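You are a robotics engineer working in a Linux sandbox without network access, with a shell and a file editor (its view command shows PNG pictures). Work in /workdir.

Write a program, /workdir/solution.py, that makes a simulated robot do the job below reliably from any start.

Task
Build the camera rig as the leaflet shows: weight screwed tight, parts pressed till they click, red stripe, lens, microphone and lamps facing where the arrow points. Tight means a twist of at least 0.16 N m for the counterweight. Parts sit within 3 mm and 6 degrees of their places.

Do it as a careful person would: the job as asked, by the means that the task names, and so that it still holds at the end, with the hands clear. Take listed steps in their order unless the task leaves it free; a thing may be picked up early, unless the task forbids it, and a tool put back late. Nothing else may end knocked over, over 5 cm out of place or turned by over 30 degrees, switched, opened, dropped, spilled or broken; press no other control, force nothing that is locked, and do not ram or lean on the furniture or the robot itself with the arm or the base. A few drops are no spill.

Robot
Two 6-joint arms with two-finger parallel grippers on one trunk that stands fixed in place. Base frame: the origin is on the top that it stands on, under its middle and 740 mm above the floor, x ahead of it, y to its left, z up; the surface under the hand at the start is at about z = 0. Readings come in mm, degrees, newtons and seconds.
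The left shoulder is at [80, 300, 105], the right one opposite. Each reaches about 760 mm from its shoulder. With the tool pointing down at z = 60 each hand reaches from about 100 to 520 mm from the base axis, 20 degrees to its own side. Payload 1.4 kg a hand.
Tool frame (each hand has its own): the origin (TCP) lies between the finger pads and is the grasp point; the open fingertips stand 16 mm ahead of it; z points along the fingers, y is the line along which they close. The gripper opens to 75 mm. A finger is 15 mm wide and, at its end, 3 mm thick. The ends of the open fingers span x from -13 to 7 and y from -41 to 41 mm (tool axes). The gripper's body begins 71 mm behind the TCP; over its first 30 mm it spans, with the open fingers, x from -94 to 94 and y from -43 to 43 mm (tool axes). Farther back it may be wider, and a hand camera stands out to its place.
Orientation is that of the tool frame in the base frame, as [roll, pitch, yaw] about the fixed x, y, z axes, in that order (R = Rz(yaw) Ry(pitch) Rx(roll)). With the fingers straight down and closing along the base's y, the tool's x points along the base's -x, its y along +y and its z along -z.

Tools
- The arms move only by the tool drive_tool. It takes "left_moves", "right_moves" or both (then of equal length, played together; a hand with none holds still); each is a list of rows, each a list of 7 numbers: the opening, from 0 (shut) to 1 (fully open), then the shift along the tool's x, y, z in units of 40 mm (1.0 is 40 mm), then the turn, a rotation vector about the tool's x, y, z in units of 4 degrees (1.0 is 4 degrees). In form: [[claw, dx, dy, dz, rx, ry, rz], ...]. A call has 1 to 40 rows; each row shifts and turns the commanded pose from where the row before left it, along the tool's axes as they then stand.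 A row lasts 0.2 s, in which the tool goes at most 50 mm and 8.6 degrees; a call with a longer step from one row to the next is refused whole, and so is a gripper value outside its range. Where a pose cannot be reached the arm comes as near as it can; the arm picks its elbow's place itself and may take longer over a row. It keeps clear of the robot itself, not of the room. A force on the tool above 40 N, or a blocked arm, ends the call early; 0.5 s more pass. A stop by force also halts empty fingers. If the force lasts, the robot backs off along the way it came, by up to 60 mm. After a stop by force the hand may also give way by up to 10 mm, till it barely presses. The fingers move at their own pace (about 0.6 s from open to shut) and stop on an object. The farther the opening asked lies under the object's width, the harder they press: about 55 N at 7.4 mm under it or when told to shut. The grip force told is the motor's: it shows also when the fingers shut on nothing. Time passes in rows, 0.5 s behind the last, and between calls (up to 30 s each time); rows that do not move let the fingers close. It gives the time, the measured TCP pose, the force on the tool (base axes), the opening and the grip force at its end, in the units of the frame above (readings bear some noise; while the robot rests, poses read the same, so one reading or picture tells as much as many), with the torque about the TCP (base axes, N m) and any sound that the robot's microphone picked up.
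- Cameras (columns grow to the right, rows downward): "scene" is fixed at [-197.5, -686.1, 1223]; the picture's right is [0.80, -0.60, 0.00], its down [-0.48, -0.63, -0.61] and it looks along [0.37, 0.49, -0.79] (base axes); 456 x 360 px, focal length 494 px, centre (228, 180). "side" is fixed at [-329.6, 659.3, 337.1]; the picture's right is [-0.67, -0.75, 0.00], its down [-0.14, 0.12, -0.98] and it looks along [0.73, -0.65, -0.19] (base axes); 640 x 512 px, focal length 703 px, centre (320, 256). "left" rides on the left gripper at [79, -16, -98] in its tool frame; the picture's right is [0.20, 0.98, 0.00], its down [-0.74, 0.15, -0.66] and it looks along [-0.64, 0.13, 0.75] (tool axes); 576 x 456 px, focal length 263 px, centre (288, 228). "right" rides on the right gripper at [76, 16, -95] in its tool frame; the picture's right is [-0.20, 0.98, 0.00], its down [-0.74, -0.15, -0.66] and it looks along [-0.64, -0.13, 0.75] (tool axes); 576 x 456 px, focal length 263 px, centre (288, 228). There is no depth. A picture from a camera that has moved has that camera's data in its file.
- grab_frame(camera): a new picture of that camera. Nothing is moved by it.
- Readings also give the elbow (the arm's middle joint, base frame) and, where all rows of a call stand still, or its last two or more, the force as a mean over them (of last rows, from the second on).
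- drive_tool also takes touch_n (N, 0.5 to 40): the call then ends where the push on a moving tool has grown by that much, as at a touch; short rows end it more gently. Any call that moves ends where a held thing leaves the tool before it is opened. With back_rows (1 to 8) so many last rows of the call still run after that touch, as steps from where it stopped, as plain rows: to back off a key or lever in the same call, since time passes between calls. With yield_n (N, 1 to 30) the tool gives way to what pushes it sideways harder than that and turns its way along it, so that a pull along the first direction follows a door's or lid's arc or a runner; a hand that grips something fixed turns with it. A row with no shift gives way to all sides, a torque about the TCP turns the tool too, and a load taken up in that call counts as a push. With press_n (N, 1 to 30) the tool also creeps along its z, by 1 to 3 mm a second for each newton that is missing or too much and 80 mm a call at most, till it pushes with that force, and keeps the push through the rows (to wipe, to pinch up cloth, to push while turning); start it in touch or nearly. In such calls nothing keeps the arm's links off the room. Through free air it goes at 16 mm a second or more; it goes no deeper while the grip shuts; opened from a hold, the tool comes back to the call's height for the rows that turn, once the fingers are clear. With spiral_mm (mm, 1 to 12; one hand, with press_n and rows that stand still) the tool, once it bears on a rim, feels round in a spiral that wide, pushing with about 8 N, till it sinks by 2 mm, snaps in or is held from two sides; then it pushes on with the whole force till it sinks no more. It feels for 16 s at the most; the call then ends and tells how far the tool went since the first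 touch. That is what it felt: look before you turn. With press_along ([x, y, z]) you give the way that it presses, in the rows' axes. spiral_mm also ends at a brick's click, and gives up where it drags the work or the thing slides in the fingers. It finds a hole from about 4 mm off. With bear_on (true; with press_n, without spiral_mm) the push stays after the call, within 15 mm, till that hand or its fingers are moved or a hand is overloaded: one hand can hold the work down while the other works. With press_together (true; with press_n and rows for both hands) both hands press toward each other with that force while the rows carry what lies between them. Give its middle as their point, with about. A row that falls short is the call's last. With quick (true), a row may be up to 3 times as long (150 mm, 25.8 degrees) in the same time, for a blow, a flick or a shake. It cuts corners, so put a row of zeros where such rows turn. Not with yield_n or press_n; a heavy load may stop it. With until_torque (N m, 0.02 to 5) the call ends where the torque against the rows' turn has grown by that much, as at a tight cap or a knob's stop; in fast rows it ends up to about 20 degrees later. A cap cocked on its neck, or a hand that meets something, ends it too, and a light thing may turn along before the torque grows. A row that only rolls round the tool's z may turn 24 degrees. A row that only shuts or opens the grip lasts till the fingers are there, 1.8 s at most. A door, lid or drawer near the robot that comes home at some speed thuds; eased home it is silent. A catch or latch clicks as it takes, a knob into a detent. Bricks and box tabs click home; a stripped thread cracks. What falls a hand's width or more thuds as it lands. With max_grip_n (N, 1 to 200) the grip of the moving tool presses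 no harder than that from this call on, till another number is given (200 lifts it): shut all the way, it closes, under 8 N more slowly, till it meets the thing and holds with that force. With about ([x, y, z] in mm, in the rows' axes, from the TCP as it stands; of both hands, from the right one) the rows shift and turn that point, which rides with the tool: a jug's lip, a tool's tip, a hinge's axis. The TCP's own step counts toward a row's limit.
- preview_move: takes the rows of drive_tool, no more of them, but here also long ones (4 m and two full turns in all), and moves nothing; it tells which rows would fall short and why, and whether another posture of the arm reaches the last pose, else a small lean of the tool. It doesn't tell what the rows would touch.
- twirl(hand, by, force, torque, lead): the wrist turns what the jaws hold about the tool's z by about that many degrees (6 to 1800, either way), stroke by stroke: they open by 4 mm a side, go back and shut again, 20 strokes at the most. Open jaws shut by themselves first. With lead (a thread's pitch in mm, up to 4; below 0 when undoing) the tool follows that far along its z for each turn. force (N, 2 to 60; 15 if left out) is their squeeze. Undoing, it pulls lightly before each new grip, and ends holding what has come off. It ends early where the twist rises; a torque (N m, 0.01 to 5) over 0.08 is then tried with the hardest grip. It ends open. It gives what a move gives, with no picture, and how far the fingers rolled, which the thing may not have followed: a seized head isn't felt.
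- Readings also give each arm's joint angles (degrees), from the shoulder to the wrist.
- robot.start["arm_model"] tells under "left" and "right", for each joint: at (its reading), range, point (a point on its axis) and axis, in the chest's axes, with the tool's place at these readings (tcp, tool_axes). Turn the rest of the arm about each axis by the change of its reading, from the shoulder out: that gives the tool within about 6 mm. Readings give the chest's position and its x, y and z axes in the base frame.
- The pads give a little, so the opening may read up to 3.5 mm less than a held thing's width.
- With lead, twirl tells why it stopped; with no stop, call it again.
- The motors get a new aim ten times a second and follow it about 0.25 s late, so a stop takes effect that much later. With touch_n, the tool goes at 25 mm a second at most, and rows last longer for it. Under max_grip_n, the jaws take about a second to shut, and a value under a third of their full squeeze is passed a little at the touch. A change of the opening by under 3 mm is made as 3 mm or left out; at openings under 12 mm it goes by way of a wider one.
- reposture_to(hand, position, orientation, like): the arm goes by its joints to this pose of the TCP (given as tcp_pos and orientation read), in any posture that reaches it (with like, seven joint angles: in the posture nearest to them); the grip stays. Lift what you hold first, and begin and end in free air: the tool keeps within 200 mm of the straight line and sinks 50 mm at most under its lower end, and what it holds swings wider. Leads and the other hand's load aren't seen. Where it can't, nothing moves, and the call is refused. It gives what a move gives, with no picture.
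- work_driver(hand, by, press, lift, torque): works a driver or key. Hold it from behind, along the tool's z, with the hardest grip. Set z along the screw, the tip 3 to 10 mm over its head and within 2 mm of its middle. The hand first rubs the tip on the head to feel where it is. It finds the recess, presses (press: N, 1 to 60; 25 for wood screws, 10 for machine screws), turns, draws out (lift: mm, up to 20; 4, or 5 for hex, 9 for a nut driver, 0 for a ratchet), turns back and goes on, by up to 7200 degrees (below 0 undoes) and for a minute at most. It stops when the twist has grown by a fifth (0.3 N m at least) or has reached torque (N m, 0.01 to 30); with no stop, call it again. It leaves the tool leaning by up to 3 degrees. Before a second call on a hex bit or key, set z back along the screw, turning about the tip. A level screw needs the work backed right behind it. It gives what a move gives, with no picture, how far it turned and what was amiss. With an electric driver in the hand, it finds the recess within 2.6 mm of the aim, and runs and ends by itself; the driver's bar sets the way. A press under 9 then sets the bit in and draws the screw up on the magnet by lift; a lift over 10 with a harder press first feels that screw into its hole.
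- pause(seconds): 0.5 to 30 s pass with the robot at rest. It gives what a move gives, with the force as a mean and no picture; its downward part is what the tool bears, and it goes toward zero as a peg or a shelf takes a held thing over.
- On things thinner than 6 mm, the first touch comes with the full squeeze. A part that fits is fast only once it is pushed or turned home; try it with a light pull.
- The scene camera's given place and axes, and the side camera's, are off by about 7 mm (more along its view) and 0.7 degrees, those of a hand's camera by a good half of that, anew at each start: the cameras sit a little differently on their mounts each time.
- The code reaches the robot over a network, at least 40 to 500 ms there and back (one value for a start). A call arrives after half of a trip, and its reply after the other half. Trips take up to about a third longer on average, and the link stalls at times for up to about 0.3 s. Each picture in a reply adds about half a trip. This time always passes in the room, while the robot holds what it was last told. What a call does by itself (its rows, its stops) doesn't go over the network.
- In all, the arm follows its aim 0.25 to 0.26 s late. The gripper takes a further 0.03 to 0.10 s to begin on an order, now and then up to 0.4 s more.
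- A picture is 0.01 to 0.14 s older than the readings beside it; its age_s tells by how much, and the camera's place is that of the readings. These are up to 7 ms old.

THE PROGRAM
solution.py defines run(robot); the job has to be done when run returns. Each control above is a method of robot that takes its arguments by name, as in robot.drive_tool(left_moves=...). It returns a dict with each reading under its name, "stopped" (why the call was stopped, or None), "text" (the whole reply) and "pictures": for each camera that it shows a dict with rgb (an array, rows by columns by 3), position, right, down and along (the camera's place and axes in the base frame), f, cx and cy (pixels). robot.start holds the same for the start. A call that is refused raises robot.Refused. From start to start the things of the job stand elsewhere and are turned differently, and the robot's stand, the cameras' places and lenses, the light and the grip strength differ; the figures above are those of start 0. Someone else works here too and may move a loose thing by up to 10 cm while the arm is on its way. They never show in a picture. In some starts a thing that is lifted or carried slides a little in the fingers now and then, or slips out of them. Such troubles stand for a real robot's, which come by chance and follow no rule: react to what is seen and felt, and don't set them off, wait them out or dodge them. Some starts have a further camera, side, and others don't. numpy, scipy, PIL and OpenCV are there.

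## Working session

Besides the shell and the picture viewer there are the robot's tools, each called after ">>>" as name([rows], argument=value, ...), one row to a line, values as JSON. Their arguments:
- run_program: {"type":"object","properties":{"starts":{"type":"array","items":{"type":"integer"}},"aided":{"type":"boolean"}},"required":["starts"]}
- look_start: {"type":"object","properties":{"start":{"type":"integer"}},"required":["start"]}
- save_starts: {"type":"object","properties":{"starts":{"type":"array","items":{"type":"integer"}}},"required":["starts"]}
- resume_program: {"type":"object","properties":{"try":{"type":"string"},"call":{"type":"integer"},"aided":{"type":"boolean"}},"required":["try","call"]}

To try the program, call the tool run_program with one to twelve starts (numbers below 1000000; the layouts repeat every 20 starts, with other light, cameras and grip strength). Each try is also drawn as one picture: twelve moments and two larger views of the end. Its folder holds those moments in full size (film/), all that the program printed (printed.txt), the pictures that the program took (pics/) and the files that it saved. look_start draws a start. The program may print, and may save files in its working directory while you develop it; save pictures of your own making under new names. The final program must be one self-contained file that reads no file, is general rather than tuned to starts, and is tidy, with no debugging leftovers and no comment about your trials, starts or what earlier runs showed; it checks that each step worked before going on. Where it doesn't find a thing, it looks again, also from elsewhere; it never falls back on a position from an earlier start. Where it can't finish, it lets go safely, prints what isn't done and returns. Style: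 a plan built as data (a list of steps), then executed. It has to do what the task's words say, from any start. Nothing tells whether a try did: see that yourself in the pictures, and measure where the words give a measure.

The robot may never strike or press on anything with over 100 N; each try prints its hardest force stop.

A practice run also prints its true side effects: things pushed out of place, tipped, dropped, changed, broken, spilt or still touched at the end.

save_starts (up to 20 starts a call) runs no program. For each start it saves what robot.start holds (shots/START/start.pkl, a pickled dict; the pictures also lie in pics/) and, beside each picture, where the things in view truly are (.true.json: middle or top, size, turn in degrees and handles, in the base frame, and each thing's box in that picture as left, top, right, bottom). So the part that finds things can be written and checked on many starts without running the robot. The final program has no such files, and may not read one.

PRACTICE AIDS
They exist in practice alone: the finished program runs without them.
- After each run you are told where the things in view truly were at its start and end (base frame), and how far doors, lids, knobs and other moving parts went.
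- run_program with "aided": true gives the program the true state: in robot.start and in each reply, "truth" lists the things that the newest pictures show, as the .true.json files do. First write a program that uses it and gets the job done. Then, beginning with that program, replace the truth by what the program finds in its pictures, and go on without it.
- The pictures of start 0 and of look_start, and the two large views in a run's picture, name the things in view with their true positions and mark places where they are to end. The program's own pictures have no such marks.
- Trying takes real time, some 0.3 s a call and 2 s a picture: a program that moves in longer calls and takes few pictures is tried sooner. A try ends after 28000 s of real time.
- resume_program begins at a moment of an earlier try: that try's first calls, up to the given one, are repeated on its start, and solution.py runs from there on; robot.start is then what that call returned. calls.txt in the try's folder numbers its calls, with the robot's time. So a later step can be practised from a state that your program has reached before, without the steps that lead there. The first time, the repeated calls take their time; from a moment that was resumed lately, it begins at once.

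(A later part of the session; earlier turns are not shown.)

>>> run_program(starts=[208,221,222,224,227,230,233,234,235,239], aided=true)

```text
start 208: the program ran to its end; ended at 1104 s after 461 calls; force stops 0; side effects: none; picture: runs/026_start208/film.png
truly, at the start (base frame, mm): rig foot middle [318.0, 130.0, 28.0], turned -90.0 degrees; lamp filter middle [273.0, -160.0, 49.0], turned -90.0 degrees; lamp filter middle [323.0, -160.0, 49.0], turned -90.0 degrees; counterweight middle [268.0, -20.0, 26.0], turned -90.0 degrees; column middle [268.0, 270.0, 65.0], turned -90.0 degrees; cross rail middle [455.0, 166.0, 24.0], turned 86.0 degrees; camera middle [256.0, 402.0, 47.0], turned 156.0 degrees; microphone middle [401.0, 408.0, 33.0], turned 56.0 degrees; video lamp middle [432.0, -120.0, 58.0], turned -111.0 degrees; video lamp middle [456.0, -232.0, 58.0], turned 65.0 degrees; green napkin middle [434.0, -378.0, 20.0], its own corners [[363.0, -466.0, 6.0], [509.0, -458.0, 6.0], [512.0, -322.0, 7.0], [354.0, -328.0, 5.0]], 27% lying open; napkin tub middle [433.0, -445.0, 30.0], turned -90.0 degrees; filter stand middle [298.0, -160.0, 18.0], turned -90.0 degrees; prep board middle [353.0, 130.0, 5.0], turned -90.0 degrees; camera rig leaflet middle [631.0, 365.0, 133.0], turned -91.0 degrees; red napkin middle [433.0, -511.0, 20.0], its own corners [[355.0, -564.0, 23.0], [513.0, -570.0, 7.0], [512.0, -447.0, 5.0], [358.0, -448.0, 10.0]], 24% lying open
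truly, at the end (base frame, mm): rig foot middle [319.0, 130.0, 28.0], turned -90.0 degrees; lamp filter middle [298.0, 16.0, 222.0], turned -90.0 degrees; lamp filter middle [298.0, 244.0, 223.0], turned -90.0 degrees; counterweight middle [381.0, 130.0, 43.0], turned -57.0 degrees; column middle [304.0, 130.0, 82.0], turned -91.0 degrees; cross rail middle [304.0, 130.0, 141.0], turned -90.0 degrees; camera middle [285.0, 130.0, 180.0], turned -90.0 degrees; microphone middle [296.0, 130.0, 232.0], turned -90.0 degrees; video lamp middle [304.0, 15.0, 191.0], turned -90.0 degrees; video lamp middle [304.0, 245.0, 191.0], turned -90.0 degrees; red napkin middle [433.0, -511.0, 20.0], its own corners [[355.0, -564.0, 23.0], [513.0, -570.0, 7.0], [512.0, -447.0, 5.0], [358.0, -448.0, 10.0]], 24% lying open; napkin tub middle [433.0, -445.0, 30.0], turned -90.0 degrees; green napkin middle [434.0, -378.0, 20.0], its own corners [[363.0, -466.0, 6.0], [509.0, -458.0, 6.0], [512.0, -322.0, 7.0], [354.0, -328.0, 5.0]], 27% lying open; towel tub middle [433.0, 675.0, 30.0], turned -90.0 degrees; blue tea towel middle [437.0, 677.0, 20.0], its own corners [[512.0, 585.0, 12.0], [474.0, 781.0, 5.0], [358.0, 775.0, 22.0], [354.0, 584.0, 44.0]], 25% lying open; filter stand middle [298.0, -160.0, 18.0], turned -90.0 degrees
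calls 461 cpu 167 wall 1421

start 221: the program ran to its end; ended at 1010 s after 503 calls; force stops 1, the hardest at 40 N; side effects: none; picture: runs/026_start221/film.png
truly, at the start (base frame, mm): rig foot middle [318.0, 30.0, 28.0], turned -90.0 degrees; lamp filter middle [273.0, -260.0, 49.0], turned -90.0 degrees; lamp filter middle [323.0, -260.0, 49.0], turned -90.0 degrees; counterweight middle [297.0, -137.0, 26.0], turned -16.0 degrees; column middle [268.0, 170.0, 65.0], turned -90.0 degrees; cross rail middle [465.0, 30.0, 24.0], turned -90.0 degrees; camera middle [270.0, 262.0, 47.0], turned 16.0 degrees; microphone middle [455.0, 319.0, 33.0], turned 24.0 degrees; video lamp middle [391.0, -220.0, 58.0], turned 176.0 degrees; video lamp middle [438.0, -300.0, 58.0], turned -86.0 degrees; filter stand middle [298.0, -260.0, 18.0], turned -90.0 degrees; green napkin middle [434.0, -478.0, 20.0], its own corners [[363.0, -566.0, 6.0], [509.0, -558.0, 6.0], [512.0, -422.0, 7.0], [354.0, -428.0, 5.0]], 27% lying open; camera rig leaflet middle [627.0, 259.0, 133.0], turned -90.0 degrees; napkin tub middle [433.0, -545.0, 30.0], turned -90.0 degrees; prep board middle [353.0, 30.0, 5.0], turned -90.0 degrees; towel tub middle [433.0, 575.0, 30.0], turned -90.0 degrees
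truly, at the end (base frame, mm): rig foot middle [319.0, 30.0, 28.0], turned -90.0 degrees; lamp filter middle [300.0, 145.0, 222.0], turned -92.0 degrees; lamp filter middle [295.0, -84.0, 222.0], turned -92.0 degrees; counterweight middle [381.0, 30.0, 43.0], turned -13.0 degrees; column middle [304.0, 30.0, 82.0], turned 179.0 degrees; cross rail middle [304.0, 30.0, 141.0], turned -91.0 degrees; camera middle [285.0, 31.0, 180.0], turned -91.0 degrees; microphone middle [297.0, 31.0, 232.0], turned -93.0 degrees; video lamp middle [302.0, -85.0, 191.0], turned -92.0 degrees; video lamp middle [306.0, 145.0, 191.0], turned -92.0 degrees; green napkin middle [434.0, -478.0, 20.0], its own corners [[363.0, -566.0, 6.0], [509.0, -558.0, 6.0], [512.0, -422.0, 7.0], [354.0, -428.0, 5.0]], 27% lying open; napkin tub middle [433.0, -545.0, 30.0], turned -90.0 degrees; red napkin middle [433.0, -611.0, 20.0], its own corners [[355.0, -664.0, 23.0], [513.0, -670.0, 7.0], [512.0, -547.0, 5.0], [358.0, -548.0, 10.0]], 24% lying open; towel tub middle [433.0, 575.0, 30.0], turned -90.0 degrees; blue tea towel middle [437.0, 577.0, 20.0], its own corners [[512.0, 485.0, 12.0], [474.0, 681.0, 5.0], [358.0, 675.0, 22.0], [354.0, 484.0, 44.0]], 25% lying open; filter stand middle [299.0, -260.0, 18.0], turned -90.0 degrees
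calls 503 cpu 186 wall 1383

start 222: the program ran to its end; ended at 1166 s after 583 calls; force stops 0; side effects: none; picture: runs/026_start222/film.png
truly, at the start (base frame, mm): rig foot middle [322.0, -54.0, 28.0], turned -89.0 degrees; lamp filter middle [280.0, -345.0, 49.0], turned -89.0 degrees; lamp filter middle [330.0, -344.0, 49.0], turned -89.0 degrees; counterweight middle [248.0, -234.0, 26.0], turned -117.0 degrees; column middle [270.0, 85.0, 65.0], turned -89.0 degrees; cross rail middle [469.0, -53.0, 24.0], turned -89.0 degrees; camera middle [223.0, 190.0, 47.0], turned 145.0 degrees; microphone middle [467.0, 249.0, 33.0], turned 26.0 degrees; video lamp middle [387.0, -346.0, 58.0], turned -71.0 degrees; video lamp middle [506.0, -303.0, 58.0], turned -74.0 degrees; filter stand middle [305.0, -344.0, 18.0], turned -89.0 degrees; towel tub middle [433.0, 475.0, 30.0], turned -90.0 degrees; blue tea towel middle [437.0, 477.0, 20.0], its own corners [[512.0, 385.0, 12.0], [474.0, 581.0, 5.0], [358.0, 575.0, 22.0], [354.0, 384.0, 44.0]], 25% lying open; camera rig leaflet middle [623.0, 160.0, 133.0], turned -90.0 degrees; orange t-shirt middle [641.0, -225.0, 40.0], its own corners (two of the hem, then the upper outer ends) [[661.0, -175.0, 5.0], [657.0, -240.0, 6.0], [662.0, -310.0, 5.0], [600.0, -159.0, 5.0]], the middle of its top edge [649.0, -277.0, 52.0], 17% lying open; prep board middle [357.0, -54.0, 5.0], turned -89.0 degrees
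truly, at the end (base frame, mm): rig foot middle [322.0, -54.0, 28.0], turned -89.0 degrees; lamp filter middle [300.0, 61.0, 222.0], turned 91.0 degrees; lamp filter middle [301.0, -169.0, 222.0], turned -89.0 degrees; counterweight middle [384.0, -53.0, 43.0], turned -158.0 degrees; column middle [307.0, -54.0, 82.0], turned -90.0 degrees; cross rail middle [307.0, -54.0, 141.0], turned -90.0 degrees; camera middle [288.0, -55.0, 180.0], turned -90.0 degrees; microphone middle [300.0, -55.0, 232.0], turned -89.0 degrees; video lamp middle [308.0, -170.0, 191.0], turned -89.0 degrees; video lamp middle [306.0, 61.0, 191.0], turned -89.0 degrees; filter stand middle [305.0, -345.0, 18.0], turned -89.0 degrees; blue tea towel middle [437.0, 477.0, 20.0], its own corners [[512.0, 385.0, 12.0], [474.0, 581.0, 5.0], [358.0, 575.0, 22.0], [354.0, 384.0, 44.0]], 25% lying open; towel tub middle [433.0, 475.0, 30.0], turned -90.0 degrees; green napkin middle [434.0, -578.0, 20.0], its own corners [[363.0, -666.0, 6.0], [509.0, -658.0, 6.0], [512.0, -522.0, 7.0], [354.0, -528.0, 5.0]], 27% lying open; napkin tub middle [433.0, -645.0, 30.0], turned -90.0 degrees; red napkin middle [433.0, -711.0, 20.0], its own corners [[355.0, -764.0, 23.0], [513.0, -770.0, 7.0], [512.0, -647.0, 5.0], [358.0, -648.0, 10.0]], 24% lying open
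Setback: the hand met something by the rail.
calls 583 cpu 210 wall 1548

start 224: the program ran to its end; ended at 1361 s after 590 calls; force stops 0; side effects: none; picture: runs/026_start224/film.png
truly, at the start (base frame, mm): rig foot middle [268.0, -20.0, 28.0], turned -90.0 degrees; lamp filter middle [223.0, -310.0, 49.0], turned -90.0 degrees; lamp filter middle [273.0, -310.0, 49.0], turned -90.0 degrees; counterweight middle [176.0, -142.0, 26.0], turned -109.0 degrees; column middle [218.0, 120.0, 65.0], turned -90.0 degrees; cross rail middle [408.0, -14.0, 24.0], turned 89.0 degrees; camera middle [161.0, 204.0, 47.0], turned -94.0 degrees; microphone middle [282.0, 152.0, 33.0], turned -20.0 degrees; video lamp middle [281.0, -187.0, 58.0], turned -104.0 degrees; video lamp middle [343.0, -332.0, 58.0], turned 14.0 degrees; filter stand middle [248.0, -310.0, 18.0], turned -90.0 degrees; camera rig leaflet middle [580.0, 211.0, 133.0], turned -88.0 degrees; orange t-shirt middle [591.0, -175.0, 40.0], its own corners (two of the hem, then the upper outer ends) [[611.0, -125.0, 5.0], [607.0, -190.0, 6.0], [612.0, -260.0, 5.0], [550.0, -109.0, 5.0]], the middle of its top edge [599.0, -227.0, 52.0], 17% lying open; blue tea towel middle [387.0, 527.0, 20.0], its own corners [[462.0, 435.0, 12.0], [424.0, 631.0, 5.0], [308.0, 625.0, 22.0], [304.0, 434.0, 44.0]], 25% lying open; towel tub middle [383.0, 525.0, 30.0], turned -90.0 degrees; laundry tub middle [596.0, -175.0, 35.0], turned -90.0 degrees
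truly, at the end (base frame, mm): rig foot middle [268.0, -20.0, 28.0], turned -90.0 degrees; lamp filter middle [248.0, 94.0, 222.0], turned -91.0 degrees; lamp filter middle [246.0, -135.0, 222.0], turned 90.0 degrees; counterweight middle [330.0, -20.0, 43.0], turned 178.0 degrees; column middle [253.0, -20.0, 82.0], turned -90.0 degrees; cross rail middle [253.0, -20.0, 141.0], turned -90.0 degrees; camera middle [234.0, -20.0, 180.0], turned -90.0 degrees; microphone middle [246.0, -20.0, 232.0], turned -91.0 degrees; video lamp middle [253.0, -135.0, 191.0], turned -91.0 degrees; video lamp middle [254.0, 95.0, 191.0], turned -91.0 degrees; blue tea towel middle [387.0, 527.0, 20.0], its own corners [[462.0, 435.0, 12.0], [424.0, 631.0, 5.0], [308.0, 625.0, 22.0], [304.0, 434.0, 44.0]], 25% lying open; towel tub middle [383.0, 525.0, 30.0], turned -90.0 degrees; green napkin middle [384.0, -528.0, 20.0], its own corners [[313.0, -616.0, 6.0], [459.0, -608.0, 6.0], [462.0, -472.0, 7.0], [304.0, -478.0, 5.0]], 27% lying open; napkin tub middle [383.0, -595.0, 30.0], turned -90.0 degrees; filter stand middle [250.0, -310.0, 18.0], turned -91.0 degrees; red napkin middle [383.0, -661.0, 20.0], its own corners [[305.0, -714.0, 23.0], [463.0, -720.0, 7.0], [462.0, -597.0, 5.0], [308.0, -598.0, 10.0]], 24% lying open
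Setback: there is no clear way for the left arm.
calls 590 cpu 251 wall 1776

start 227: the program ran to its end; ended at 1283 s after 583 calls; force stops 0; side effects: none; picture: runs/026_start227/film.png
truly, at the start (base frame, mm): rig foot middle [318.0, 30.0, 28.0], turned -90.0 degrees; lamp filter middle [273.0, -260.0, 49.0], turned -90.0 degrees; lamp filter middle [323.0, -260.0, 49.0], turned -90.0 degrees; counterweight middle [256.0, -98.0, 26.0], turned -168.0 degrees; column middle [268.0, 170.0, 65.0], turned -90.0 degrees; cross rail middle [476.0, 116.0, 24.0], turned -95.0 degrees; camera middle [246.0, 258.0, 47.0], turned -98.0 degrees; microphone middle [403.0, 316.0, 33.0], turned -44.0 degrees; video lamp middle [454.0, -201.0, 58.0], turned -58.0 degrees; video lamp middle [403.0, -288.0, 58.0], turned 51.0 degrees; filter stand middle [298.0, -260.0, 18.0], turned -90.0 degrees; green napkin middle [434.0, -478.0, 20.0], its own corners [[363.0, -566.0, 6.0], [509.0, -558.0, 6.0], [512.0, -422.0, 7.0], [354.0, -428.0, 5.0]], 27% lying open; camera rig leaflet middle [623.0, 260.0, 133.0], turned -90.0 degrees; napkin tub middle [433.0, -545.0, 30.0], turned -90.0 degrees; prep board middle [353.0, 30.0, 5.0], turned -90.0 degrees; towel tub middle [433.0, 575.0, 30.0], turned -90.0 degrees
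truly, at the end (base frame, mm): rig foot middle [318.0, 30.0, 28.0], turned -90.0 degrees; lamp filter middle [296.0, 145.0, 222.0], turned 90.0 degrees; lamp filter middle [298.0, -84.0, 222.0], turned -89.0 degrees; counterweight middle [380.0, 30.0, 43.0], turned -164.0 degrees; column middle [303.0, 30.0, 82.0], turned -91.0 degrees; cross rail middle [303.0, 30.0, 141.0], turned -90.0 degrees; camera middle [284.0, 30.0, 180.0], turned -90.0 degrees; microphone middle [296.0, 30.0, 232.0], turned -91.0 degrees; video lamp middle [303.0, 145.0, 191.0], turned -90.0 degrees; video lamp middle [305.0, -85.0, 191.0], turned -89.0 degrees; green napkin middle [434.0, -478.0, 20.0], its own corners [[363.0, -566.0, 6.0], [509.0, -558.0, 6.0], [512.0, -422.0, 7.0], [354.0, -428.0, 5.0]], 27% lying open; napkin tub middle [433.0, -545.0, 30.0], turned -90.0 degrees; red napkin middle [433.0, -611.0, 20.0], its own corners [[355.0, -664.0, 23.0], [513.0, -670.0, 7.0], [512.0, -547.0, 5.0], [358.0, -548.0, 10.0]], 24% lying open; towel tub middle [433.0, 575.0, 30.0], turned -90.0 degrees; blue tea towel middle [437.0, 577.0, 20.0], its own corners [[512.0, 485.0, 12.0], [474.0, 681.0, 5.0], [358.0, 675.0, 22.0], [354.0, 484.0, 44.0]], 25% lying open; filter stand middle [299.0, -260.0, 18.0], turned -90.0 degrees
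Setback: the camera slipped out of the fingers.
calls 583 cpu 262 wall 1705

start 230: the program ran to its end; ended at 1317 s after 503 calls; force stops 0; side effects: none; picture: runs/026_start230/film.png
truly, at the start (base frame, mm): rig foot middle [317.0, 16.0, 28.0], turned -90.0 degrees; lamp filter middle [273.0, -274.0, 49.0], turned -90.0 degrees; lamp filter middle [323.0, -274.0, 49.0], turned -90.0 degrees; counterweight middle [195.0, -123.0, 24.0], turned 21.0 degrees; column middle [267.0, 156.0, 65.0], turned -90.0 degrees; cross rail middle [464.0, 17.0, 24.0], turned -90.0 degrees; camera middle [279.0, 253.0, 47.0], turned 109.0 degrees; microphone middle [444.0, 304.0, 33.0], turned 127.0 degrees; video lamp middle [402.0, -291.0, 58.0], turned -58.0 degrees; video lamp middle [523.0, -266.0, 54.0], turned 48.0 degrees; filter stand middle [298.0, -274.0, 18.0], turned -90.0 degrees; green napkin middle [434.0, -478.0, 20.0], its own corners [[363.0, -566.0, 6.0], [509.0, -558.0, 6.0], [512.0, -422.0, 7.0], [354.0, -428.0, 5.0]], 27% lying open; camera rig leaflet middle [623.0, 260.0, 133.0], turned -90.0 degrees; napkin tub middle [433.0, -545.0, 30.0], turned -90.0 degrees; towel tub middle [433.0, 575.0, 30.0], turned -90.0 degrees; blue tea towel middle [437.0, 577.0, 20.0], its own corners [[512.0, 485.0, 12.0], [474.0, 681.0, 5.0], [358.0, 675.0, 22.0], [354.0, 484.0, 44.0]], 25% lying open
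truly, at the end (base frame, mm): rig foot middle [317.0, 16.0, 28.0], turned -90.0 degrees; lamp filter middle [293.0, 131.0, 222.0], turned -89.0 degrees; lamp filter middle [299.0, -99.0, 222.0], turned -89.0 degrees; counterweight middle [379.0, 16.0, 43.0], turned 129.0 degrees; column middle [302.0, 16.0, 82.0], turned -179.0 degrees; cross rail middle [302.0, 16.0, 141.0], turned -89.0 degrees; camera middle [283.0, 15.0, 180.0], turned -89.0 degrees; microphone middle [295.0, 16.0, 232.0], turned -90.0 degrees; video lamp middle [305.0, -99.0, 191.0], turned -89.0 degrees; video lamp middle [300.0, 131.0, 191.0], turned -89.0 degrees; green napkin middle [434.0, -478.0, 20.0], its own corners [[363.0, -566.0, 6.0], [509.0, -558.0, 6.0], [512.0, -422.0, 7.0], [354.0, -428.0, 5.0]], 27% lying open; napkin tub middle [433.0, -545.0, 30.0], turned -90.0 degrees; towel tub middle [433.0, 575.0, 30.0], turned -90.0 degrees; blue tea towel middle [437.0, 577.0, 20.0], its own corners [[512.0, 485.0, 12.0], [474.0, 681.0, 5.0], [358.0, 675.0, 22.0], [354.0, 484.0, 44.0]], 25% lying open; red napkin middle [433.0, -611.0, 20.0], its own corners [[355.0, -664.0, 23.0], [513.0, -670.0, 7.0], [512.0, -547.0, 5.0], [358.0, -548.0, 10.0]], 24% lying open; filter stand middle [298.0, -274.0, 18.0], turned -90.0 degrees
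calls 503 cpu 207 wall 1611

start 233: the program ran to its end; ended at 950 s after 357 calls; force stops 0; side effects: none; picture: runs/026_start233/film.png
truly, at the start (base frame, mm): rig foot middle [318.0, 30.0, 28.0], turned -90.0 degrees; lamp filter middle [273.0, -260.0, 49.0], turned -90.0 degrees; lamp filter middle [323.0, -260.0, 49.0], turned -90.0 degrees; counterweight middle [299.0, -90.0, 26.0], turned 150.0 degrees; column middle [268.0, 170.0, 65.0], turned -90.0 degrees; cross rail middle [465.0, 30.0, 24.0], turned -90.0 degrees; camera middle [268.0, 298.0, 47.0], turned 122.0 degrees; microphone middle [450.0, 329.0, 33.0], turned 130.0 degrees; video lamp middle [528.0, -262.0, 48.0], turned -75.0 degrees; video lamp middle [444.0, -338.0, 58.0], turned 25.0 degrees; filter stand middle [298.0, -260.0, 18.0], turned -90.0 degrees; green napkin middle [434.0, -478.0, 20.0], its own corners [[363.0, -566.0, 6.0], [509.0, -558.0, 6.0], [512.0, -422.0, 7.0], [354.0, -428.0, 5.0]], 27% lying open; camera rig leaflet middle [623.0, 260.0, 133.0], turned -90.0 degrees; napkin tub middle [433.0, -545.0, 30.0], turned -90.0 degrees; prep board middle [353.0, 30.0, 5.0], turned -90.0 degrees; towel tub middle [433.0, 575.0, 30.0], turned -90.0 degrees
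truly, at the end (base frame, mm): rig foot middle [318.0, 30.0, 28.0], turned -90.0 degrees; lamp filter middle [273.0, -260.0, 49.0], turned -90.0 degrees; lamp filter middle [323.0, -260.0, 49.0], turned -90.0 degrees; counterweight middle [342.0, 14.0, 43.0], turned 174.0 degrees; column middle [268.0, 170.0, 65.0], turned -90.0 degrees; cross rail middle [465.0, 30.0, 24.0], turned -90.0 degrees; camera middle [268.0, 298.0, 47.0], turned 122.0 degrees; microphone middle [450.0, 329.0, 33.0], turned 130.0 degrees; video lamp middle [528.0, -262.0, 48.0], turned -75.0 degrees; video lamp middle [444.0, -338.0, 58.0], turned 25.0 degrees; green napkin middle [434.0, -478.0, 20.0], its own corners [[363.0, -566.0, 6.0], [509.0, -558.0, 6.0], [512.0, -422.0, 7.0], [354.0, -428.0, 5.0]], 27% lying open; napkin tub middle [433.0, -545.0, 30.0], turned -90.0 degrees; blue tea towel middle [437.0, 577.0, 20.0], its own corners [[512.0, 485.0, 12.0], [474.0, 681.0, 5.0], [358.0, 675.0, 22.0], [354.0, 484.0, 44.0]], 25% lying open; towel tub middle [433.0, 575.0, 30.0], turned -90.0 degrees; red napkin middle [433.0, -611.0, 20.0], its own corners [[355.0, -664.0, 23.0], [513.0, -670.0, 7.0], [512.0, -547.0, 5.0], [358.0, -548.0, 10.0]], 24% lying open; filter stand middle [298.0, -260.0, 18.0], turned -90.0 degrees
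Setback: the weight slipped out of the fingers.
Setback: no way was found to bring the counterweight.
Setback: no way was found to bring the counterweight.
Setback: the counterweight was not found.
Setback: no way was found to bring the counterweight.
Setback: no way was found to bring the counterweight.
Setback: no way was found to bring the counterweight.
Setback: no way was found to bring the counterweight.
Not done: mount the counterweight.
Not done: tighten the counterweight.
Not done: press the column.
Not done: press the cross rail.
Not done: press the camera.
Not done: press the microphone.
Not done: press the first lamp.
Not done: press the second lamp.
Not done: slide the first filter.
Not done: slide the second filter.
Not done: inspect the rig.
calls 357 cpu 3907 wall 5596

start 234: the program ran to its end; ended at 1239 s after 565 calls; force stops 0; side effects: none; picture: runs/026_start234/film.png
truly, at the start (base frame, mm): rig foot middle [268.0, -20.0, 28.0], turned -90.0 degrees; lamp filter middle [223.0, -310.0, 49.0], turned -90.0 degrees; lamp filter middle [273.0, -310.0, 49.0], turned -90.0 degrees; counterweight middle [188.0, -165.0, 26.0], turned 149.0 degrees; column middle [218.0, 120.0, 65.0], turned -90.0 degrees; cross rail middle [415.0, -20.0, 24.0], turned -90.0 degrees; camera middle [188.0, 236.0, 47.0], turned 171.0 degrees; microphone middle [313.0, 283.0, 33.0], turned -25.0 degrees; video lamp middle [257.0, -152.0, 58.0], turned -80.0 degrees; video lamp middle [439.0, -352.0, 58.0], turned -15.0 degrees; filter stand middle [248.0, -310.0, 18.0], turned -90.0 degrees; camera rig leaflet middle [573.0, 210.0, 133.0], turned -90.0 degrees; orange t-shirt middle [591.0, -175.0, 40.0], its own corners (two of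 the hem, then the upper outer ends) [[611.0, -125.0, 5.0], [607.0, -190.0, 6.0], [612.0, -260.0, 5.0], [550.0, -109.0, 5.0]], the middle of its top edge [599.0, -227.0, 52.0], 17% lying open; laundry tub middle [596.0, -175.0, 35.0], turned -90.0 degrees; blue tea towel middle [387.0, 527.0, 20.0], its own corners [[462.0, 435.0, 12.0], [424.0, 631.0, 5.0], [308.0, 625.0, 22.0], [304.0, 434.0, 44.0]], 25% lying open; towel tub middle [383.0, 525.0, 30.0], turned -90.0 degrees
truly, at the end (base frame, mm): rig foot middle [268.0, -20.0, 28.0], turned -90.0 degrees; lamp filter middle [246.0, 94.0, 222.0], turned -90.0 degrees; lamp filter middle [247.0, -135.0, 222.0], turned 90.0 degrees; counterweight middle [330.0, -20.0, 43.0], turned -175.0 degrees; column middle [253.0, -20.0, 82.0], turned -90.0 degrees; cross rail middle [253.0, -20.0, 141.0], turned -90.0 degrees; camera middle [234.0, -20.0, 180.0], turned -90.0 degrees; microphone middle [246.0, -20.0, 232.0], turned -90.0 degrees; video lamp middle [254.0, -135.0, 191.0], turned -90.0 degrees; video lamp middle [253.0, 95.0, 191.0], turned -90.0 degrees; green napkin middle [384.0, -528.0, 20.0], its own corners [[313.0, -616.0, 6.0], [459.0, -608.0, 6.0], [462.0, -472.0, 7.0], [304.0, -478.0, 5.0]], 27% lying open; blue tea towel middle [387.0, 527.0, 20.0], its own corners [[462.0, 435.0, 12.0], [424.0, 631.0, 5.0], [308.0, 625.0, 22.0], [304.0, 434.0, 44.0]], 25% lying open; towel tub middle [383.0, 525.0, 30.0], turned -90.0 degrees; napkin tub middle [383.0, -595.0, 30.0], turned -90.0 degrees; filter stand middle [249.0, -310.0, 18.0], turned -90.0 degrees; red napkin middle [383.0, -661.0, 20.0], its own corners [[305.0, -714.0, 23.0], [463.0, -720.0, 7.0], [462.0, -597.0, 5.0], [308.0, -598.0, 10.0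]], 24% lying open
Setback: the microphone is not where it was.
calls 565 cpu 231 wall 1626

start 235: the program ran to its end; ended at 1082 s after 522 calls; force stops 0; side effects: none; picture: runs/026_start235/film.png
truly, at the start (base frame, mm): rig foot middle [318.0, -70.0, 28.0], turned -90.0 degrees; lamp filter middle [273.0, -360.0, 49.0], turned -90.0 degrees; lamp filter middle [323.0, -360.0, 49.0], turned -90.0 degrees; counterweight middle [246.0, -242.0, 26.0], turned -81.0 degrees; column middle [268.0, 70.0, 65.0], turned -90.0 degrees; cross rail middle [472.0, -101.0, 24.0], turned 101.0 degrees; camera middle [157.0, 116.0, 37.0], turned -75.0 degrees; microphone middle [461.0, 207.0, 33.0], turned 163.0 degrees; video lamp middle [377.0, -304.0, 58.0], turned -73.0 degrees; video lamp middle [445.0, -435.0, 58.0], turned 43.0 degrees; filter stand middle [298.0, -360.0, 18.0], turned -90.0 degrees; towel tub middle [433.0, 475.0, 30.0], turned -90.0 degrees; blue tea towel middle [437.0, 477.0, 20.0], its own corners [[512.0, 385.0, 12.0], [474.0, 581.0, 5.0], [358.0, 575.0, 22.0], [354.0, 384.0, 44.0]], 25% lying open; camera rig leaflet middle [623.0, 160.0, 133.0], turned -90.0 degrees; prep board middle [353.0, -70.0, 5.0], turned -90.0 degrees; orange t-shirt middle [641.0, -225.0, 40.0], its own corners (two of the hem, then the upper outer ends) [[661.0, -175.0, 5.0], [657.0, -240.0, 6.0], [662.0, -310.0, 5.0], [600.0, -159.0, 5.0]], the middle of its top edge [649.0, -277.0, 52.0], 17% lying open
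truly, at the end (base frame, mm): rig foot middle [318.0, -70.0, 28.0], turned -90.0 degrees; lamp filter middle [298.0, 46.0, 222.0], turned 90.0 degrees; lamp filter middle [298.0, -184.0, 223.0], turned -89.0 degrees; counterweight middle [380.0, -70.0, 43.0], turned -123.0 degrees; column middle [303.0, -70.0, 82.0], turned 180.0 degrees; cross rail middle [303.0, -70.0, 141.0], turned -90.0 degrees; camera middle [284.0, -70.0, 180.0], turned -90.0 degrees; microphone middle [296.0, -70.0, 232.0], turned -89.0 degrees; video lamp middle [304.0, -185.0, 192.0], turned -90.0 degrees; video lamp middle [304.0, 45.0, 191.0], turned -90.0 degrees; filter stand middle [298.0, -360.0, 18.0], turned -90.0 degrees; blue tea towel middle [437.0, 477.0, 20.0], its own corners [[512.0, 385.0, 12.0], [474.0, 581.0, 5.0], [358.0, 575.0, 22.0], [354.0, 384.0, 44.0]], 25% lying open; towel tub middle [433.0, 475.0, 30.0], turned -90.0 degrees; green napkin middle [434.0, -578.0, 20.0], its own corners [[363.0, -666.0, 6.0], [509.0, -658.0, 6.0], [512.0, -522.0, 7.0], [354.0, -528.0, 5.0]], 27% lying open; napkin tub middle [433.0, -645.0, 30.0], turned -90.0 degrees; red napkin middle [433.0, -711.0, 20.0], its own corners [[355.0, -764.0, 23.0], [513.0, -770.0, 7.0], [512.0, -647.0, 5.0], [358.0, -648.0, 10.0]], 24% lying open
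calls 522 cpu 186 wall 1474

start 239: the program ran to its end; ended at 1307 s after 524 calls; force stops 0; side effects: none; picture: runs/026_start239/film.png
truly, at the start (base frame, mm): rig foot middle [318.0, -20.0, 28.0], turned -90.0 degrees; lamp filter middle [273.0, -310.0, 49.0], turned -90.0 degrees; lamp filter middle [323.0, -310.0, 49.0], turned -90.0 degrees; counterweight middle [291.0, -187.0, 26.0], turned 16.0 degrees; column middle [268.0, 120.0, 65.0], turned -90.0 degrees; cross rail middle [465.0, -20.0, 24.0], turned -90.0 degrees; camera middle [255.0, 259.0, 47.0], turned 173.0 degrees; microphone middle [449.0, 228.0, 33.0], turned -13.0 degrees; video lamp middle [423.0, -262.0, 58.0], turned -48.0 degrees; video lamp middle [526.0, -389.0, 48.0], turned -41.0 degrees; filter stand middle [298.0, -310.0, 18.0], turned -90.0 degrees; camera rig leaflet middle [628.0, 193.0, 133.0], turned -90.0 degrees; green napkin middle [434.0, -528.0, 20.0], its own corners [[363.0, -616.0, 6.0], [509.0, -608.0, 6.0], [512.0, -472.0, 7.0], [354.0, -478.0, 5.0]], 27% lying open; towel tub middle [433.0, 525.0, 30.0], turned -90.0 degrees; blue tea towel middle [437.0, 527.0, 20.0], its own corners [[512.0, 435.0, 12.0], [474.0, 631.0, 5.0], [358.0, 625.0, 22.0], [354.0, 434.0, 44.0]], 25% lying open; orange t-shirt middle [641.0, -175.0, 40.0], its own corners (two of the hem, then the upper outer ends) [[661.0, -125.0, 5.0], [657.0, -190.0, 6.0], [662.0, -260.0, 5.0], [600.0, -109.0, 5.0]], the middle of its top edge [649.0, -227.0, 52.0], 17% lying open
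truly, at the end (base frame, mm): rig foot middle [318.0, -20.0, 28.0], turned -90.0 degrees; lamp filter middle [297.0, 95.0, 222.0], turned -91.0 degrees; lamp filter middle [297.0, -134.0, 222.0], turned -90.0 degrees; counterweight middle [380.0, -20.0, 43.0], turned 13.0 degrees; column middle [303.0, -20.0, 82.0], turned -180.0 degrees; cross rail middle [303.0, -20.0, 141.0], turned -90.0 degrees; camera middle [284.0, -20.0, 180.0], turned -90.0 degrees; microphone middle [296.0, -20.0, 232.0], turned -91.0 degrees; video lamp middle [303.0, -135.0, 191.0], turned -90.0 degrees; video lamp middle [304.0, 95.0, 191.0], turned -91.0 degrees; green napkin middle [434.0, -528.0, 20.0], its own corners [[363.0, -616.0, 6.0], [509.0, -608.0, 6.0], [512.0, -472.0, 7.0], [354.0, -478.0, 5.0]], 27% lying open; filter stand middle [298.0, -310.0, 18.0], turned -90.0 degrees; blue tea towel middle [437.0, 527.0, 20.0], its own corners [[512.0, 435.0, 12.0], [474.0, 631.0, 5.0], [358.0, 625.0, 22.0], [354.0, 434.0, 44.0]], 25% lying open; towel tub middle [433.0, 525.0, 30.0], turned -90.0 degrees; napkin tub middle [433.0, -595.0, 30.0], turned -90.0 degrees; red napkin middle [433.0, -661.0, 20.0], its own corners [[355.0, -714.0, 23.0], [513.0, -720.0, 7.0], [512.0, -597.0, 5.0], [358.0, -598.0, 10.0]], 24% lying open
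calls 524 cpu 216 wall 1606
```

```bash
cd /workdir; grep -n "SETBACK\|RECOVER\|^WORLD" runs/026_start233/trace.txt | sed 's/boar.*weig/ weig/' | cut -c1-200; n=$(grep -n "SETBACK" runs/026_start233/trace.txt | head -1 | cut -d: -f1); sed -n "$((n-12)),$((n+3))p" runs/026_start233/trace.txt | grep -v " look " | cut -c1-200; ls runs/026_start233; tail -5 runs/026_start233/trace.txt | cut -c1-200
```

```text
24:WORLD foot[319, 29, 27, 0, 0, -90]  weig[299, -91, 26, 0, 0, -101]
41:SETBACK #48 Setback('the weight slipped out of the fingers')
42:RECOVER #48 ['weight']
88:WORLD foot[318, 29, 27, 0, 0, -90]  weig[265, 321, 34, 172, 13, -80]
91:SETBACK #93 Setback('no way was found to bring the counterweight')
92:RECOVER #93 ['weight']
139:WORLD foot[318, 29, 27, 0, 0, -90]  weig[281, 315, 28, 177, 7, -164]
142:SETBACK #139 Setback('no way was found to bring the counterweight')
143:RECOVER #139 ['weight']
190:WORLD foot[319, 29, 27, 0, 0, -90]  weig?
193:SETBACK #185 Setback('the counterweight was not found')
194:RECOVER #185 ['weight']
233:WORLD foot[319, 29, 27, 0, 0, -90]  weig[244, 328, 35, 144, 26, 178]
236:SETBACK #223 Setback('no way was found to bring the counterweight')
237:RECOVER #223 ['weight']
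284:WORLD foot[319, 29, 27, 0, 0, -90]  weig[282, 310, 29, -176, -7, -72]
287:SETBACK #269 Setback('no way was found to bring the counterweight')
288:RECOVER #269 ['weight']
333:WORLD foot[319, 29, 27, 0, 0, -90]  weig[276, 314, 28, 179, 3, -76]
336:SETBACK #313 Setback('no way was found to bring the counterweight')
337:RECOVER #313 ['weight']
382:WORLD foot[319, 29, 27, 0, 0, -90]  weig[264, 321, 36, 169, -16, 116]
385:SETBACK #357 Setback('no way was found to bring the counterweight')
     CHECK weight moved [0.4, 0.5, -0.0, 0.0, -0.0, -0.0] est [299.7, -91.5, 26.1, 0.0, -0.0, -115.7] true [299.0, -90.0, 26.0] y 150.0 t 0
  #43 drive l 5  [291.2, -89.4, 63.5] F [-3.8, 5.6, -0.3] o 60.1 M [-0.06, -0.06, 0.07]   {weig 299 -90 26 y150 t0} {foot 318 30 28 y-90 t0}
  #44 drive l 6  [294.3, -100.5, 47.3] F [-2.0, 3.4, 0.2] o 60.1 M [0.0, -0.04, -0.03]   {weig 299 -90 26 y150 t0} {foot 318 30 28 y-90 t0}
  #45 drive l 1 {'max_grip_n': 200} [294.8, -100.9, 47.5] F [0.35, 0.31, 1.33] o 47.2 M [0.03, 0.11, -0.05]   {weig 299 -90 26 y151 t0} {foot 318 30 28 y-90 t0}
  #46 drive l 4  [291.9, -95.1, 65.2] F [2.8, -4.8, -5.3] o 47.2 M [-0.03, -0.01, 0.0]   {weig 295 -84 43 y151 t2} {foot 318 30 28 y-90 t0}
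     CHECK weight moved [0.5, 0.4, -0.4, 0.4, -0.4, -0.0] est [296.0, -86.3, 42.3, -1.2, 0.6, -115.9] true [295.0, -84.0, 43.0] y 151.0 t 2
 LEG line_up weight left grip 0 tilt 30 cost 2.3 last #47
  #48 drive l 12  [375.5, 17.0, 108.8] F [-1.4, 0.7, 0.2] o 0.0 M [0.03, 0.04, -0.02] STOP 12 (left hand): the held thing left the tool  {weig 342 14 43 y174 t0} {foot 318 30 28 y-90 t0}
SETBACK #48 Setback('the weight slipped out of the fingers')
RECOVER #48 ['weight']
  #49 drive l 7  [375.5, 17.8, 169.7] F [-1.3, 2.1, -1.7] o 0.0 M [-0.04, -0.02, 0.0]   {weig 342 14 43 y174 t0} {foot 318 30 28 y-90 t0}
  #50 drive l 13  [333.7, 299.0, 208.6] F [-1.0, -0.2, -1.6] o 0.0 M [0.0, -0.03, -0.03]   {weig 342 14 43 y174 t0} {foot 318 30 28 y-90 t0}
calls.txt
checks.pkl
ck_139.pkl
ck_185.pkl
ck_223.pkl
ck_269.pkl
ck_313.pkl
ck_357.pkl
ck_40.pkl
ck_93.pkl
film
film.png
log.pkl
pics
printed.txt
solution.py
trace.txt
WORLD foot[319, 29, 27, 0, 0, -90] boar[353, 29, 6, 0, 0, 90] stan[299, -262, 18, 0, 0, -90] filt[273, -262, 49, 0, 0, -90] filt[324, -262, 49, 0, 0, -90] leaf[606, 261, 132, 0, 0, -90] laun[650, -124
CHECKPOINT #357
STEP mount counterweight #357
SETBACK #357 Setback('no way was found to bring the counterweight')
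calls 357 cpu 3907 wall 5596
```

```bash
cd /workdir; cat src/j_eyes.py
```

```text
# ---------------------------------------------------------------- looking

# Joint angles of the left arm, high above the table, from which its camera sees all of its half.
SURVEY = ((0, -10, 80, 90, 0, 0), (-45, 5, 70, 70, 40, -45), (-50, 5, 65, 60, 5, 105), (-60, -15, 80, 90, -15, 105),
          (-65, -15, 95, 80, -35, 105), (5, -10, 75, 90, 25, 95), (30, -30, 95, 80, 15, 70),
          (40, -15, 85, 90, 0, 85), (15, 0, 70, 88, 0, -60))
FLAT = spread((2, 2, 0.15), (0.08, 0.08, 1.5))
LEANING = spread(2.5, 3)
IN_HAND = spread((1.5, 0.6, 1.5), (1, 2, 1))
SLID = spread((10, 0.5, 14), (0.7, 12, 0.7))
SEATED = spread(0.3, (0.25, 0.25, 1.5))
SHIFTED = spread((10, 10, 0.5), (0.5, 0.5, 10))
# A line of sight, in a hand camera's frame, that is clear of the fingers.
SIGHT = unit((0, -0.42, 1))


def play(body):
    """How far a part may be off its seat: the tall ones can lean. The column is too slim to show its heading."""
    return {'lamp': spread(0.4, 1.5), 'filter': spread(0.4, 1.5), 'column': spread(0.3, 0.25)}.get(body.name, SEATED)


class Eyes:
    """Finds the bodies with the hands' cameras and keeps the world's estimate up to date."""

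    def __init__(self, world, hands, parts):
        self.world, self.hands, self.parts, self.rounds = world, hands, parts, 0

    def view(self, arm, ignored=()):
        """A new view, with its camera placed by all that it shows but the ignored bodies."""
        world = self.world
        view = world.snap(arm)
        for _ in range(2 if world.known() else 0):
            feet = [body for body in world.known() if body.name == 'foot' and body not in ignored]
            shown = world.fit(view, feet, ignored)
            if sum(length * (share - 0.7) for length, share in shown.values()) >= 0:
                break
            world.unsettle(arm, spread(3, 1.2))
        return view

    def follow(self, body, views, deviations):
        """Brings a body's pose up to date, in case it has slid in the fingers or been shifted. False if it is gone."""
        T, finder = body.place(), Finder(self.world, views, body)
        frame = body.parent.place() if body.held else pose(body.middle())
        found, length, share = finder.near(T, freedom(T, frame, deviations))
        stray = body.part.stray(T, found)
        if (length < 25 or share < (0.8 if stray > 8 else 0.5)) and finder.denies(found):
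            return False
        if stray > 2.5:
            deviations = IN_HAND if body.held else np.minimum(deviations, LEANING)
            self.world.put(body, body.T @ inv(T) @ found, deviations, body.parent)
        return True

    def sits(self, body, views):
        """False if the views show that a body is gone from its place on another, or stands proud of it."""
        T, finder = body.place(), Finder(self.world, views, body)
        found, length, share = finder.near(T, freedom(T, pose(body.middle()), spread(4, 3)))
        if length > 40 and share > 0.8:
            return found[2, 3] < T[2, 3] + 4
        return (length > 40 and share > 0.45) or not finder.denies(T)

    def check(self, arms, bodies):
        """Looks with these arms at bodies that may have moved, and raises a setback if any loose body is gone."""
        world = self.world
        views = [self.view(arm, [body for body in bodies if body.held]) for arm in arms]
        gone = [body for body in bodies if not body.held and not self.follow(body, views, SHIFTED)]
        for body in (body for body in bodies if body.held):
            self.follow(body, views, SLID if body.parent in arms else 2 * IN_HAND)
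        for view in views:
            gone += [body for body, (length, share) in world.fit(view).items()
                     if length > 25 and share < 0.35 and body.parent is None and body.name != 'board'
                     and body not in bodies and not self.follow(body, views, SHIFTED)]
        for body in gone:
            world.doubt(body)
        if gone:
            raise Setback(f'the {gone[0].name} is not where it was')
        return views

    def viewpoints(self, arm, points, line, room):
        """Joint angles, the best first, from which a camera sees the points, about along a line."""
        world, chance, count = self.world, self.world.chance(), 20000
        cameras = np.tile(np.eye(4), (count, 1, 1))
        cameras[:, :3, :3] = Rotation.from_quat(chance.normal(size=(count, 4))).as_matrix()
        ways, distances = cameras[:, :3, :3] @ SIGHT, chance.uniform(150, 330, count)
        cameras[:, :3, 3] = points.mean(0) - distances[:, None] * ways
        q = arm.solve(cameras @ inv(arm.mount))
        costs = distances / 150 - ways[:, 2] + 2 * np.linalg.norm(cross(ways, line), axis=1)
        index = np.flatnonzero((arm.margin(q) > 5) & (ways[:, 2] < -0.1) & (ways[:, 2] > -0.85))
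        if len(index):
            index = index[room.arm_clearance(q[index], self.hands.burden(arm, 30)) > 20]
        index = index[np.argsort(costs[index])[:120]]
        balls, scene = world.other(arm).balls(), [(body.shape, body.place()) for body in world.known()]
        for k in index:
            eye = cameras[k, :3, 3]
            along = unit(points - eye) @ (balls[:, :3] - eye).T
            hidden = (((balls[:, :3] - eye) ** 2).sum(1) - along ** 2 < (balls[:, 3] + 8) ** 2).any(1)
            depth = cast(points - eye, [(shape, shifted(T, -eye)) for shape, T in scene])[0]
            own = np.r_[arm.link_balls(q[k]), carried(arm.tool_at(q[k]), WRIST_BALLS)]
            costs[k] += 6 * (hidden | (depth < 0.85)).mean() + max(80 - apart(own, balls), 0) / 30
        return q[index[np.argsort(costs[index])]]

    def go_to(self, arm, stations):
        """Takes the arm to the first of these joint angles that there is a clear way to. False if there is none."""
        for q in stations:
            try:
                corners = Room(self.world, arm).route(q, self.hands.burden(arm, 30), [(120, 0)])
            except Setback:
                continue
            self.hands.follow(arm, corners)
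            return True
        return False

    def join(self, worker, points, tools):
        """Brings the other arm's camera to watch points, clear of the worker's coming poses. Returns who sees them."""
        helper = self.world.other(worker)
        helper.claw, room = 0, Room(self.world, helper)
        for q in worker.solve(np.array(tools)):
            room.add_arm(worker, q)
        stations = self.viewpoints(helper, points, worker.place()[:3, 1], room)
        return [worker, helper] if self.go_to(helper, stations[:9:3]) else [worker]

    def look_round(self, places=()):
        """Views of the whole table, each time from a little elsewhere, and more of these places on it."""
        world, hands, views, chance = self.world, self.hands, [], np.random.default_rng(self.rounds)
        ring = np.array([rot(EZ, yaw) @ (70, 0, 25) for yaw in range(0, 360, 30)])
        for arm in world.arms:
            hands.make_way(arm)
            arm.claw, room, held = 0, Room(world, arm), world.held_by(arm)
            if held:
                self.follow(held, [self.view(arm, [held])], SLID)
            room.add(pose(), (-900, -900, 0), (900, 900, 100), 0)
            stations = mirrored(arm, SURVEY)
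            if self.rounds:
                stations += chance.normal(0, (6, 2, 2, 2, 6, 8), stations.shape)
                clear = room.arm_clearance(stations, hands.burden(arm, 30)) > 15
                stations = stations[clear & (arm.margin(stations) > 0)]
            extra = [self.viewpoints(arm, ring + place * (1, 1, 0), line, room)[:2]
                     for place in places for line in (EX, EY) if not held]
            for options in [*stations[:, None], *extra]:
                if self.go_to(arm, options):
                    views.append(self.view(arm, world.doubted))
            hands.park(arm)
        self.rounds += 1
        self.place_cameras(views)
        return views

    def place_cameras(self, views):
        for view in views:
            self.world.mount_camera(view)

    def calibrate(self, views, foot, board):
        """Learns the arms' errors from views of the foot, and then of the board too."""
        world, standing = self.world, [arm.reading for arm in self.world.arms]
        prior = world.cov.copy()

        def in_view(view):
            return view.sees(view.project(apply(inv(view.T) @ foot.T, foot.shape.points))).mean()

        finder = Finder(world, views, foot)
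        guesses = (finder.upright(site, 1)[0] for _, site in itertools.islice(finder.sites(), 3))
        for guess in (T @ pose(R=rot(EZ, yaw)) for T in guesses for yaw in (0, 90, 180, 270, 30, 60, 120, 150)):
            world.put(foot, guess, spread((15, 15, 0.1), (0.05, 0.05, 4)))
            clear = sorted((view for view in views if in_view(view) > 0.35), key=in_view, reverse=True)
            shares = [world.fit(view, [foot]).get(foot, (0, 0))[1] for view in clear]
            if shares and np.median(shares) > 0.8:
                self.place_cameras(views)
                self.find(foot, views)
                if self.find(board, views):
                    break
            world.cov, foot.T = prior.copy(), None
            for arm in world.arms:
                arm.errors[:] = 0
        for view in sorted(views, key=in_view, reverse=True) if foot.found else ():
            world.fit(view, [foot])
        for arm, reading in zip(world.arms, standing):
            world.stand(arm, reading)
        self.place_cameras(views)

    def find(self, body, views, guesses=()):
        """Searches the views for a body, with all that is on it, and tries the guesses too. True if it is there."""
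        part, solids = body.part, self.world.solids(body)
        if len(solids) > len(part.shape.solids):
            body.part = Part(solids)
        found = Finder(self.world, views, body).search(guesses)
        body.part = part
        if found:
            self.world.put(body, found[0], FLAT if found[1] else LEANING)
        return bool(found)

    def look_again(self, seat):
        """Checks each body in new views and searches for those in doubt, which may also have come to lie at a seat."""
        world = self.world
        views = self.look_round([T[:3, 3] for T in world.doubted.values() if T is not None])
        for body in [body for body in world.bodies if body.part.exact and body.name != 'board']:
            if body.parent is None:
                if not body.found or body in world.doubted or not self.follow(body, views, SHIFTED):
                    guesses, body.T = [T for T in (body.T, seat(body)) if T is not None], None
                    self.find(body, views, guesses)
            elif body.found and not body.held and not body.tight:
                self.review(body, views)
        world.doubted.clear()

    def review(self, body, views):
        """Takes a body that is on another to be loose, if it is found askew there, or gone from there and elsewhere."""
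        T, parent, place, sits = body.T, body.parent, body.place(), self.sits(body, views)
        if body in self.world.doubted or not sits:
            body.T = None
            stray = body.part.stray(place, body.T) if self.find(body, views, [place]) else np.inf
            if np.isinf(stray) or (sits and stray > 40) or (stray < 12 and abs((body.T - place)[2, 3]) < 3.5):
                self.world.put(body, T, play(body), parent)
```

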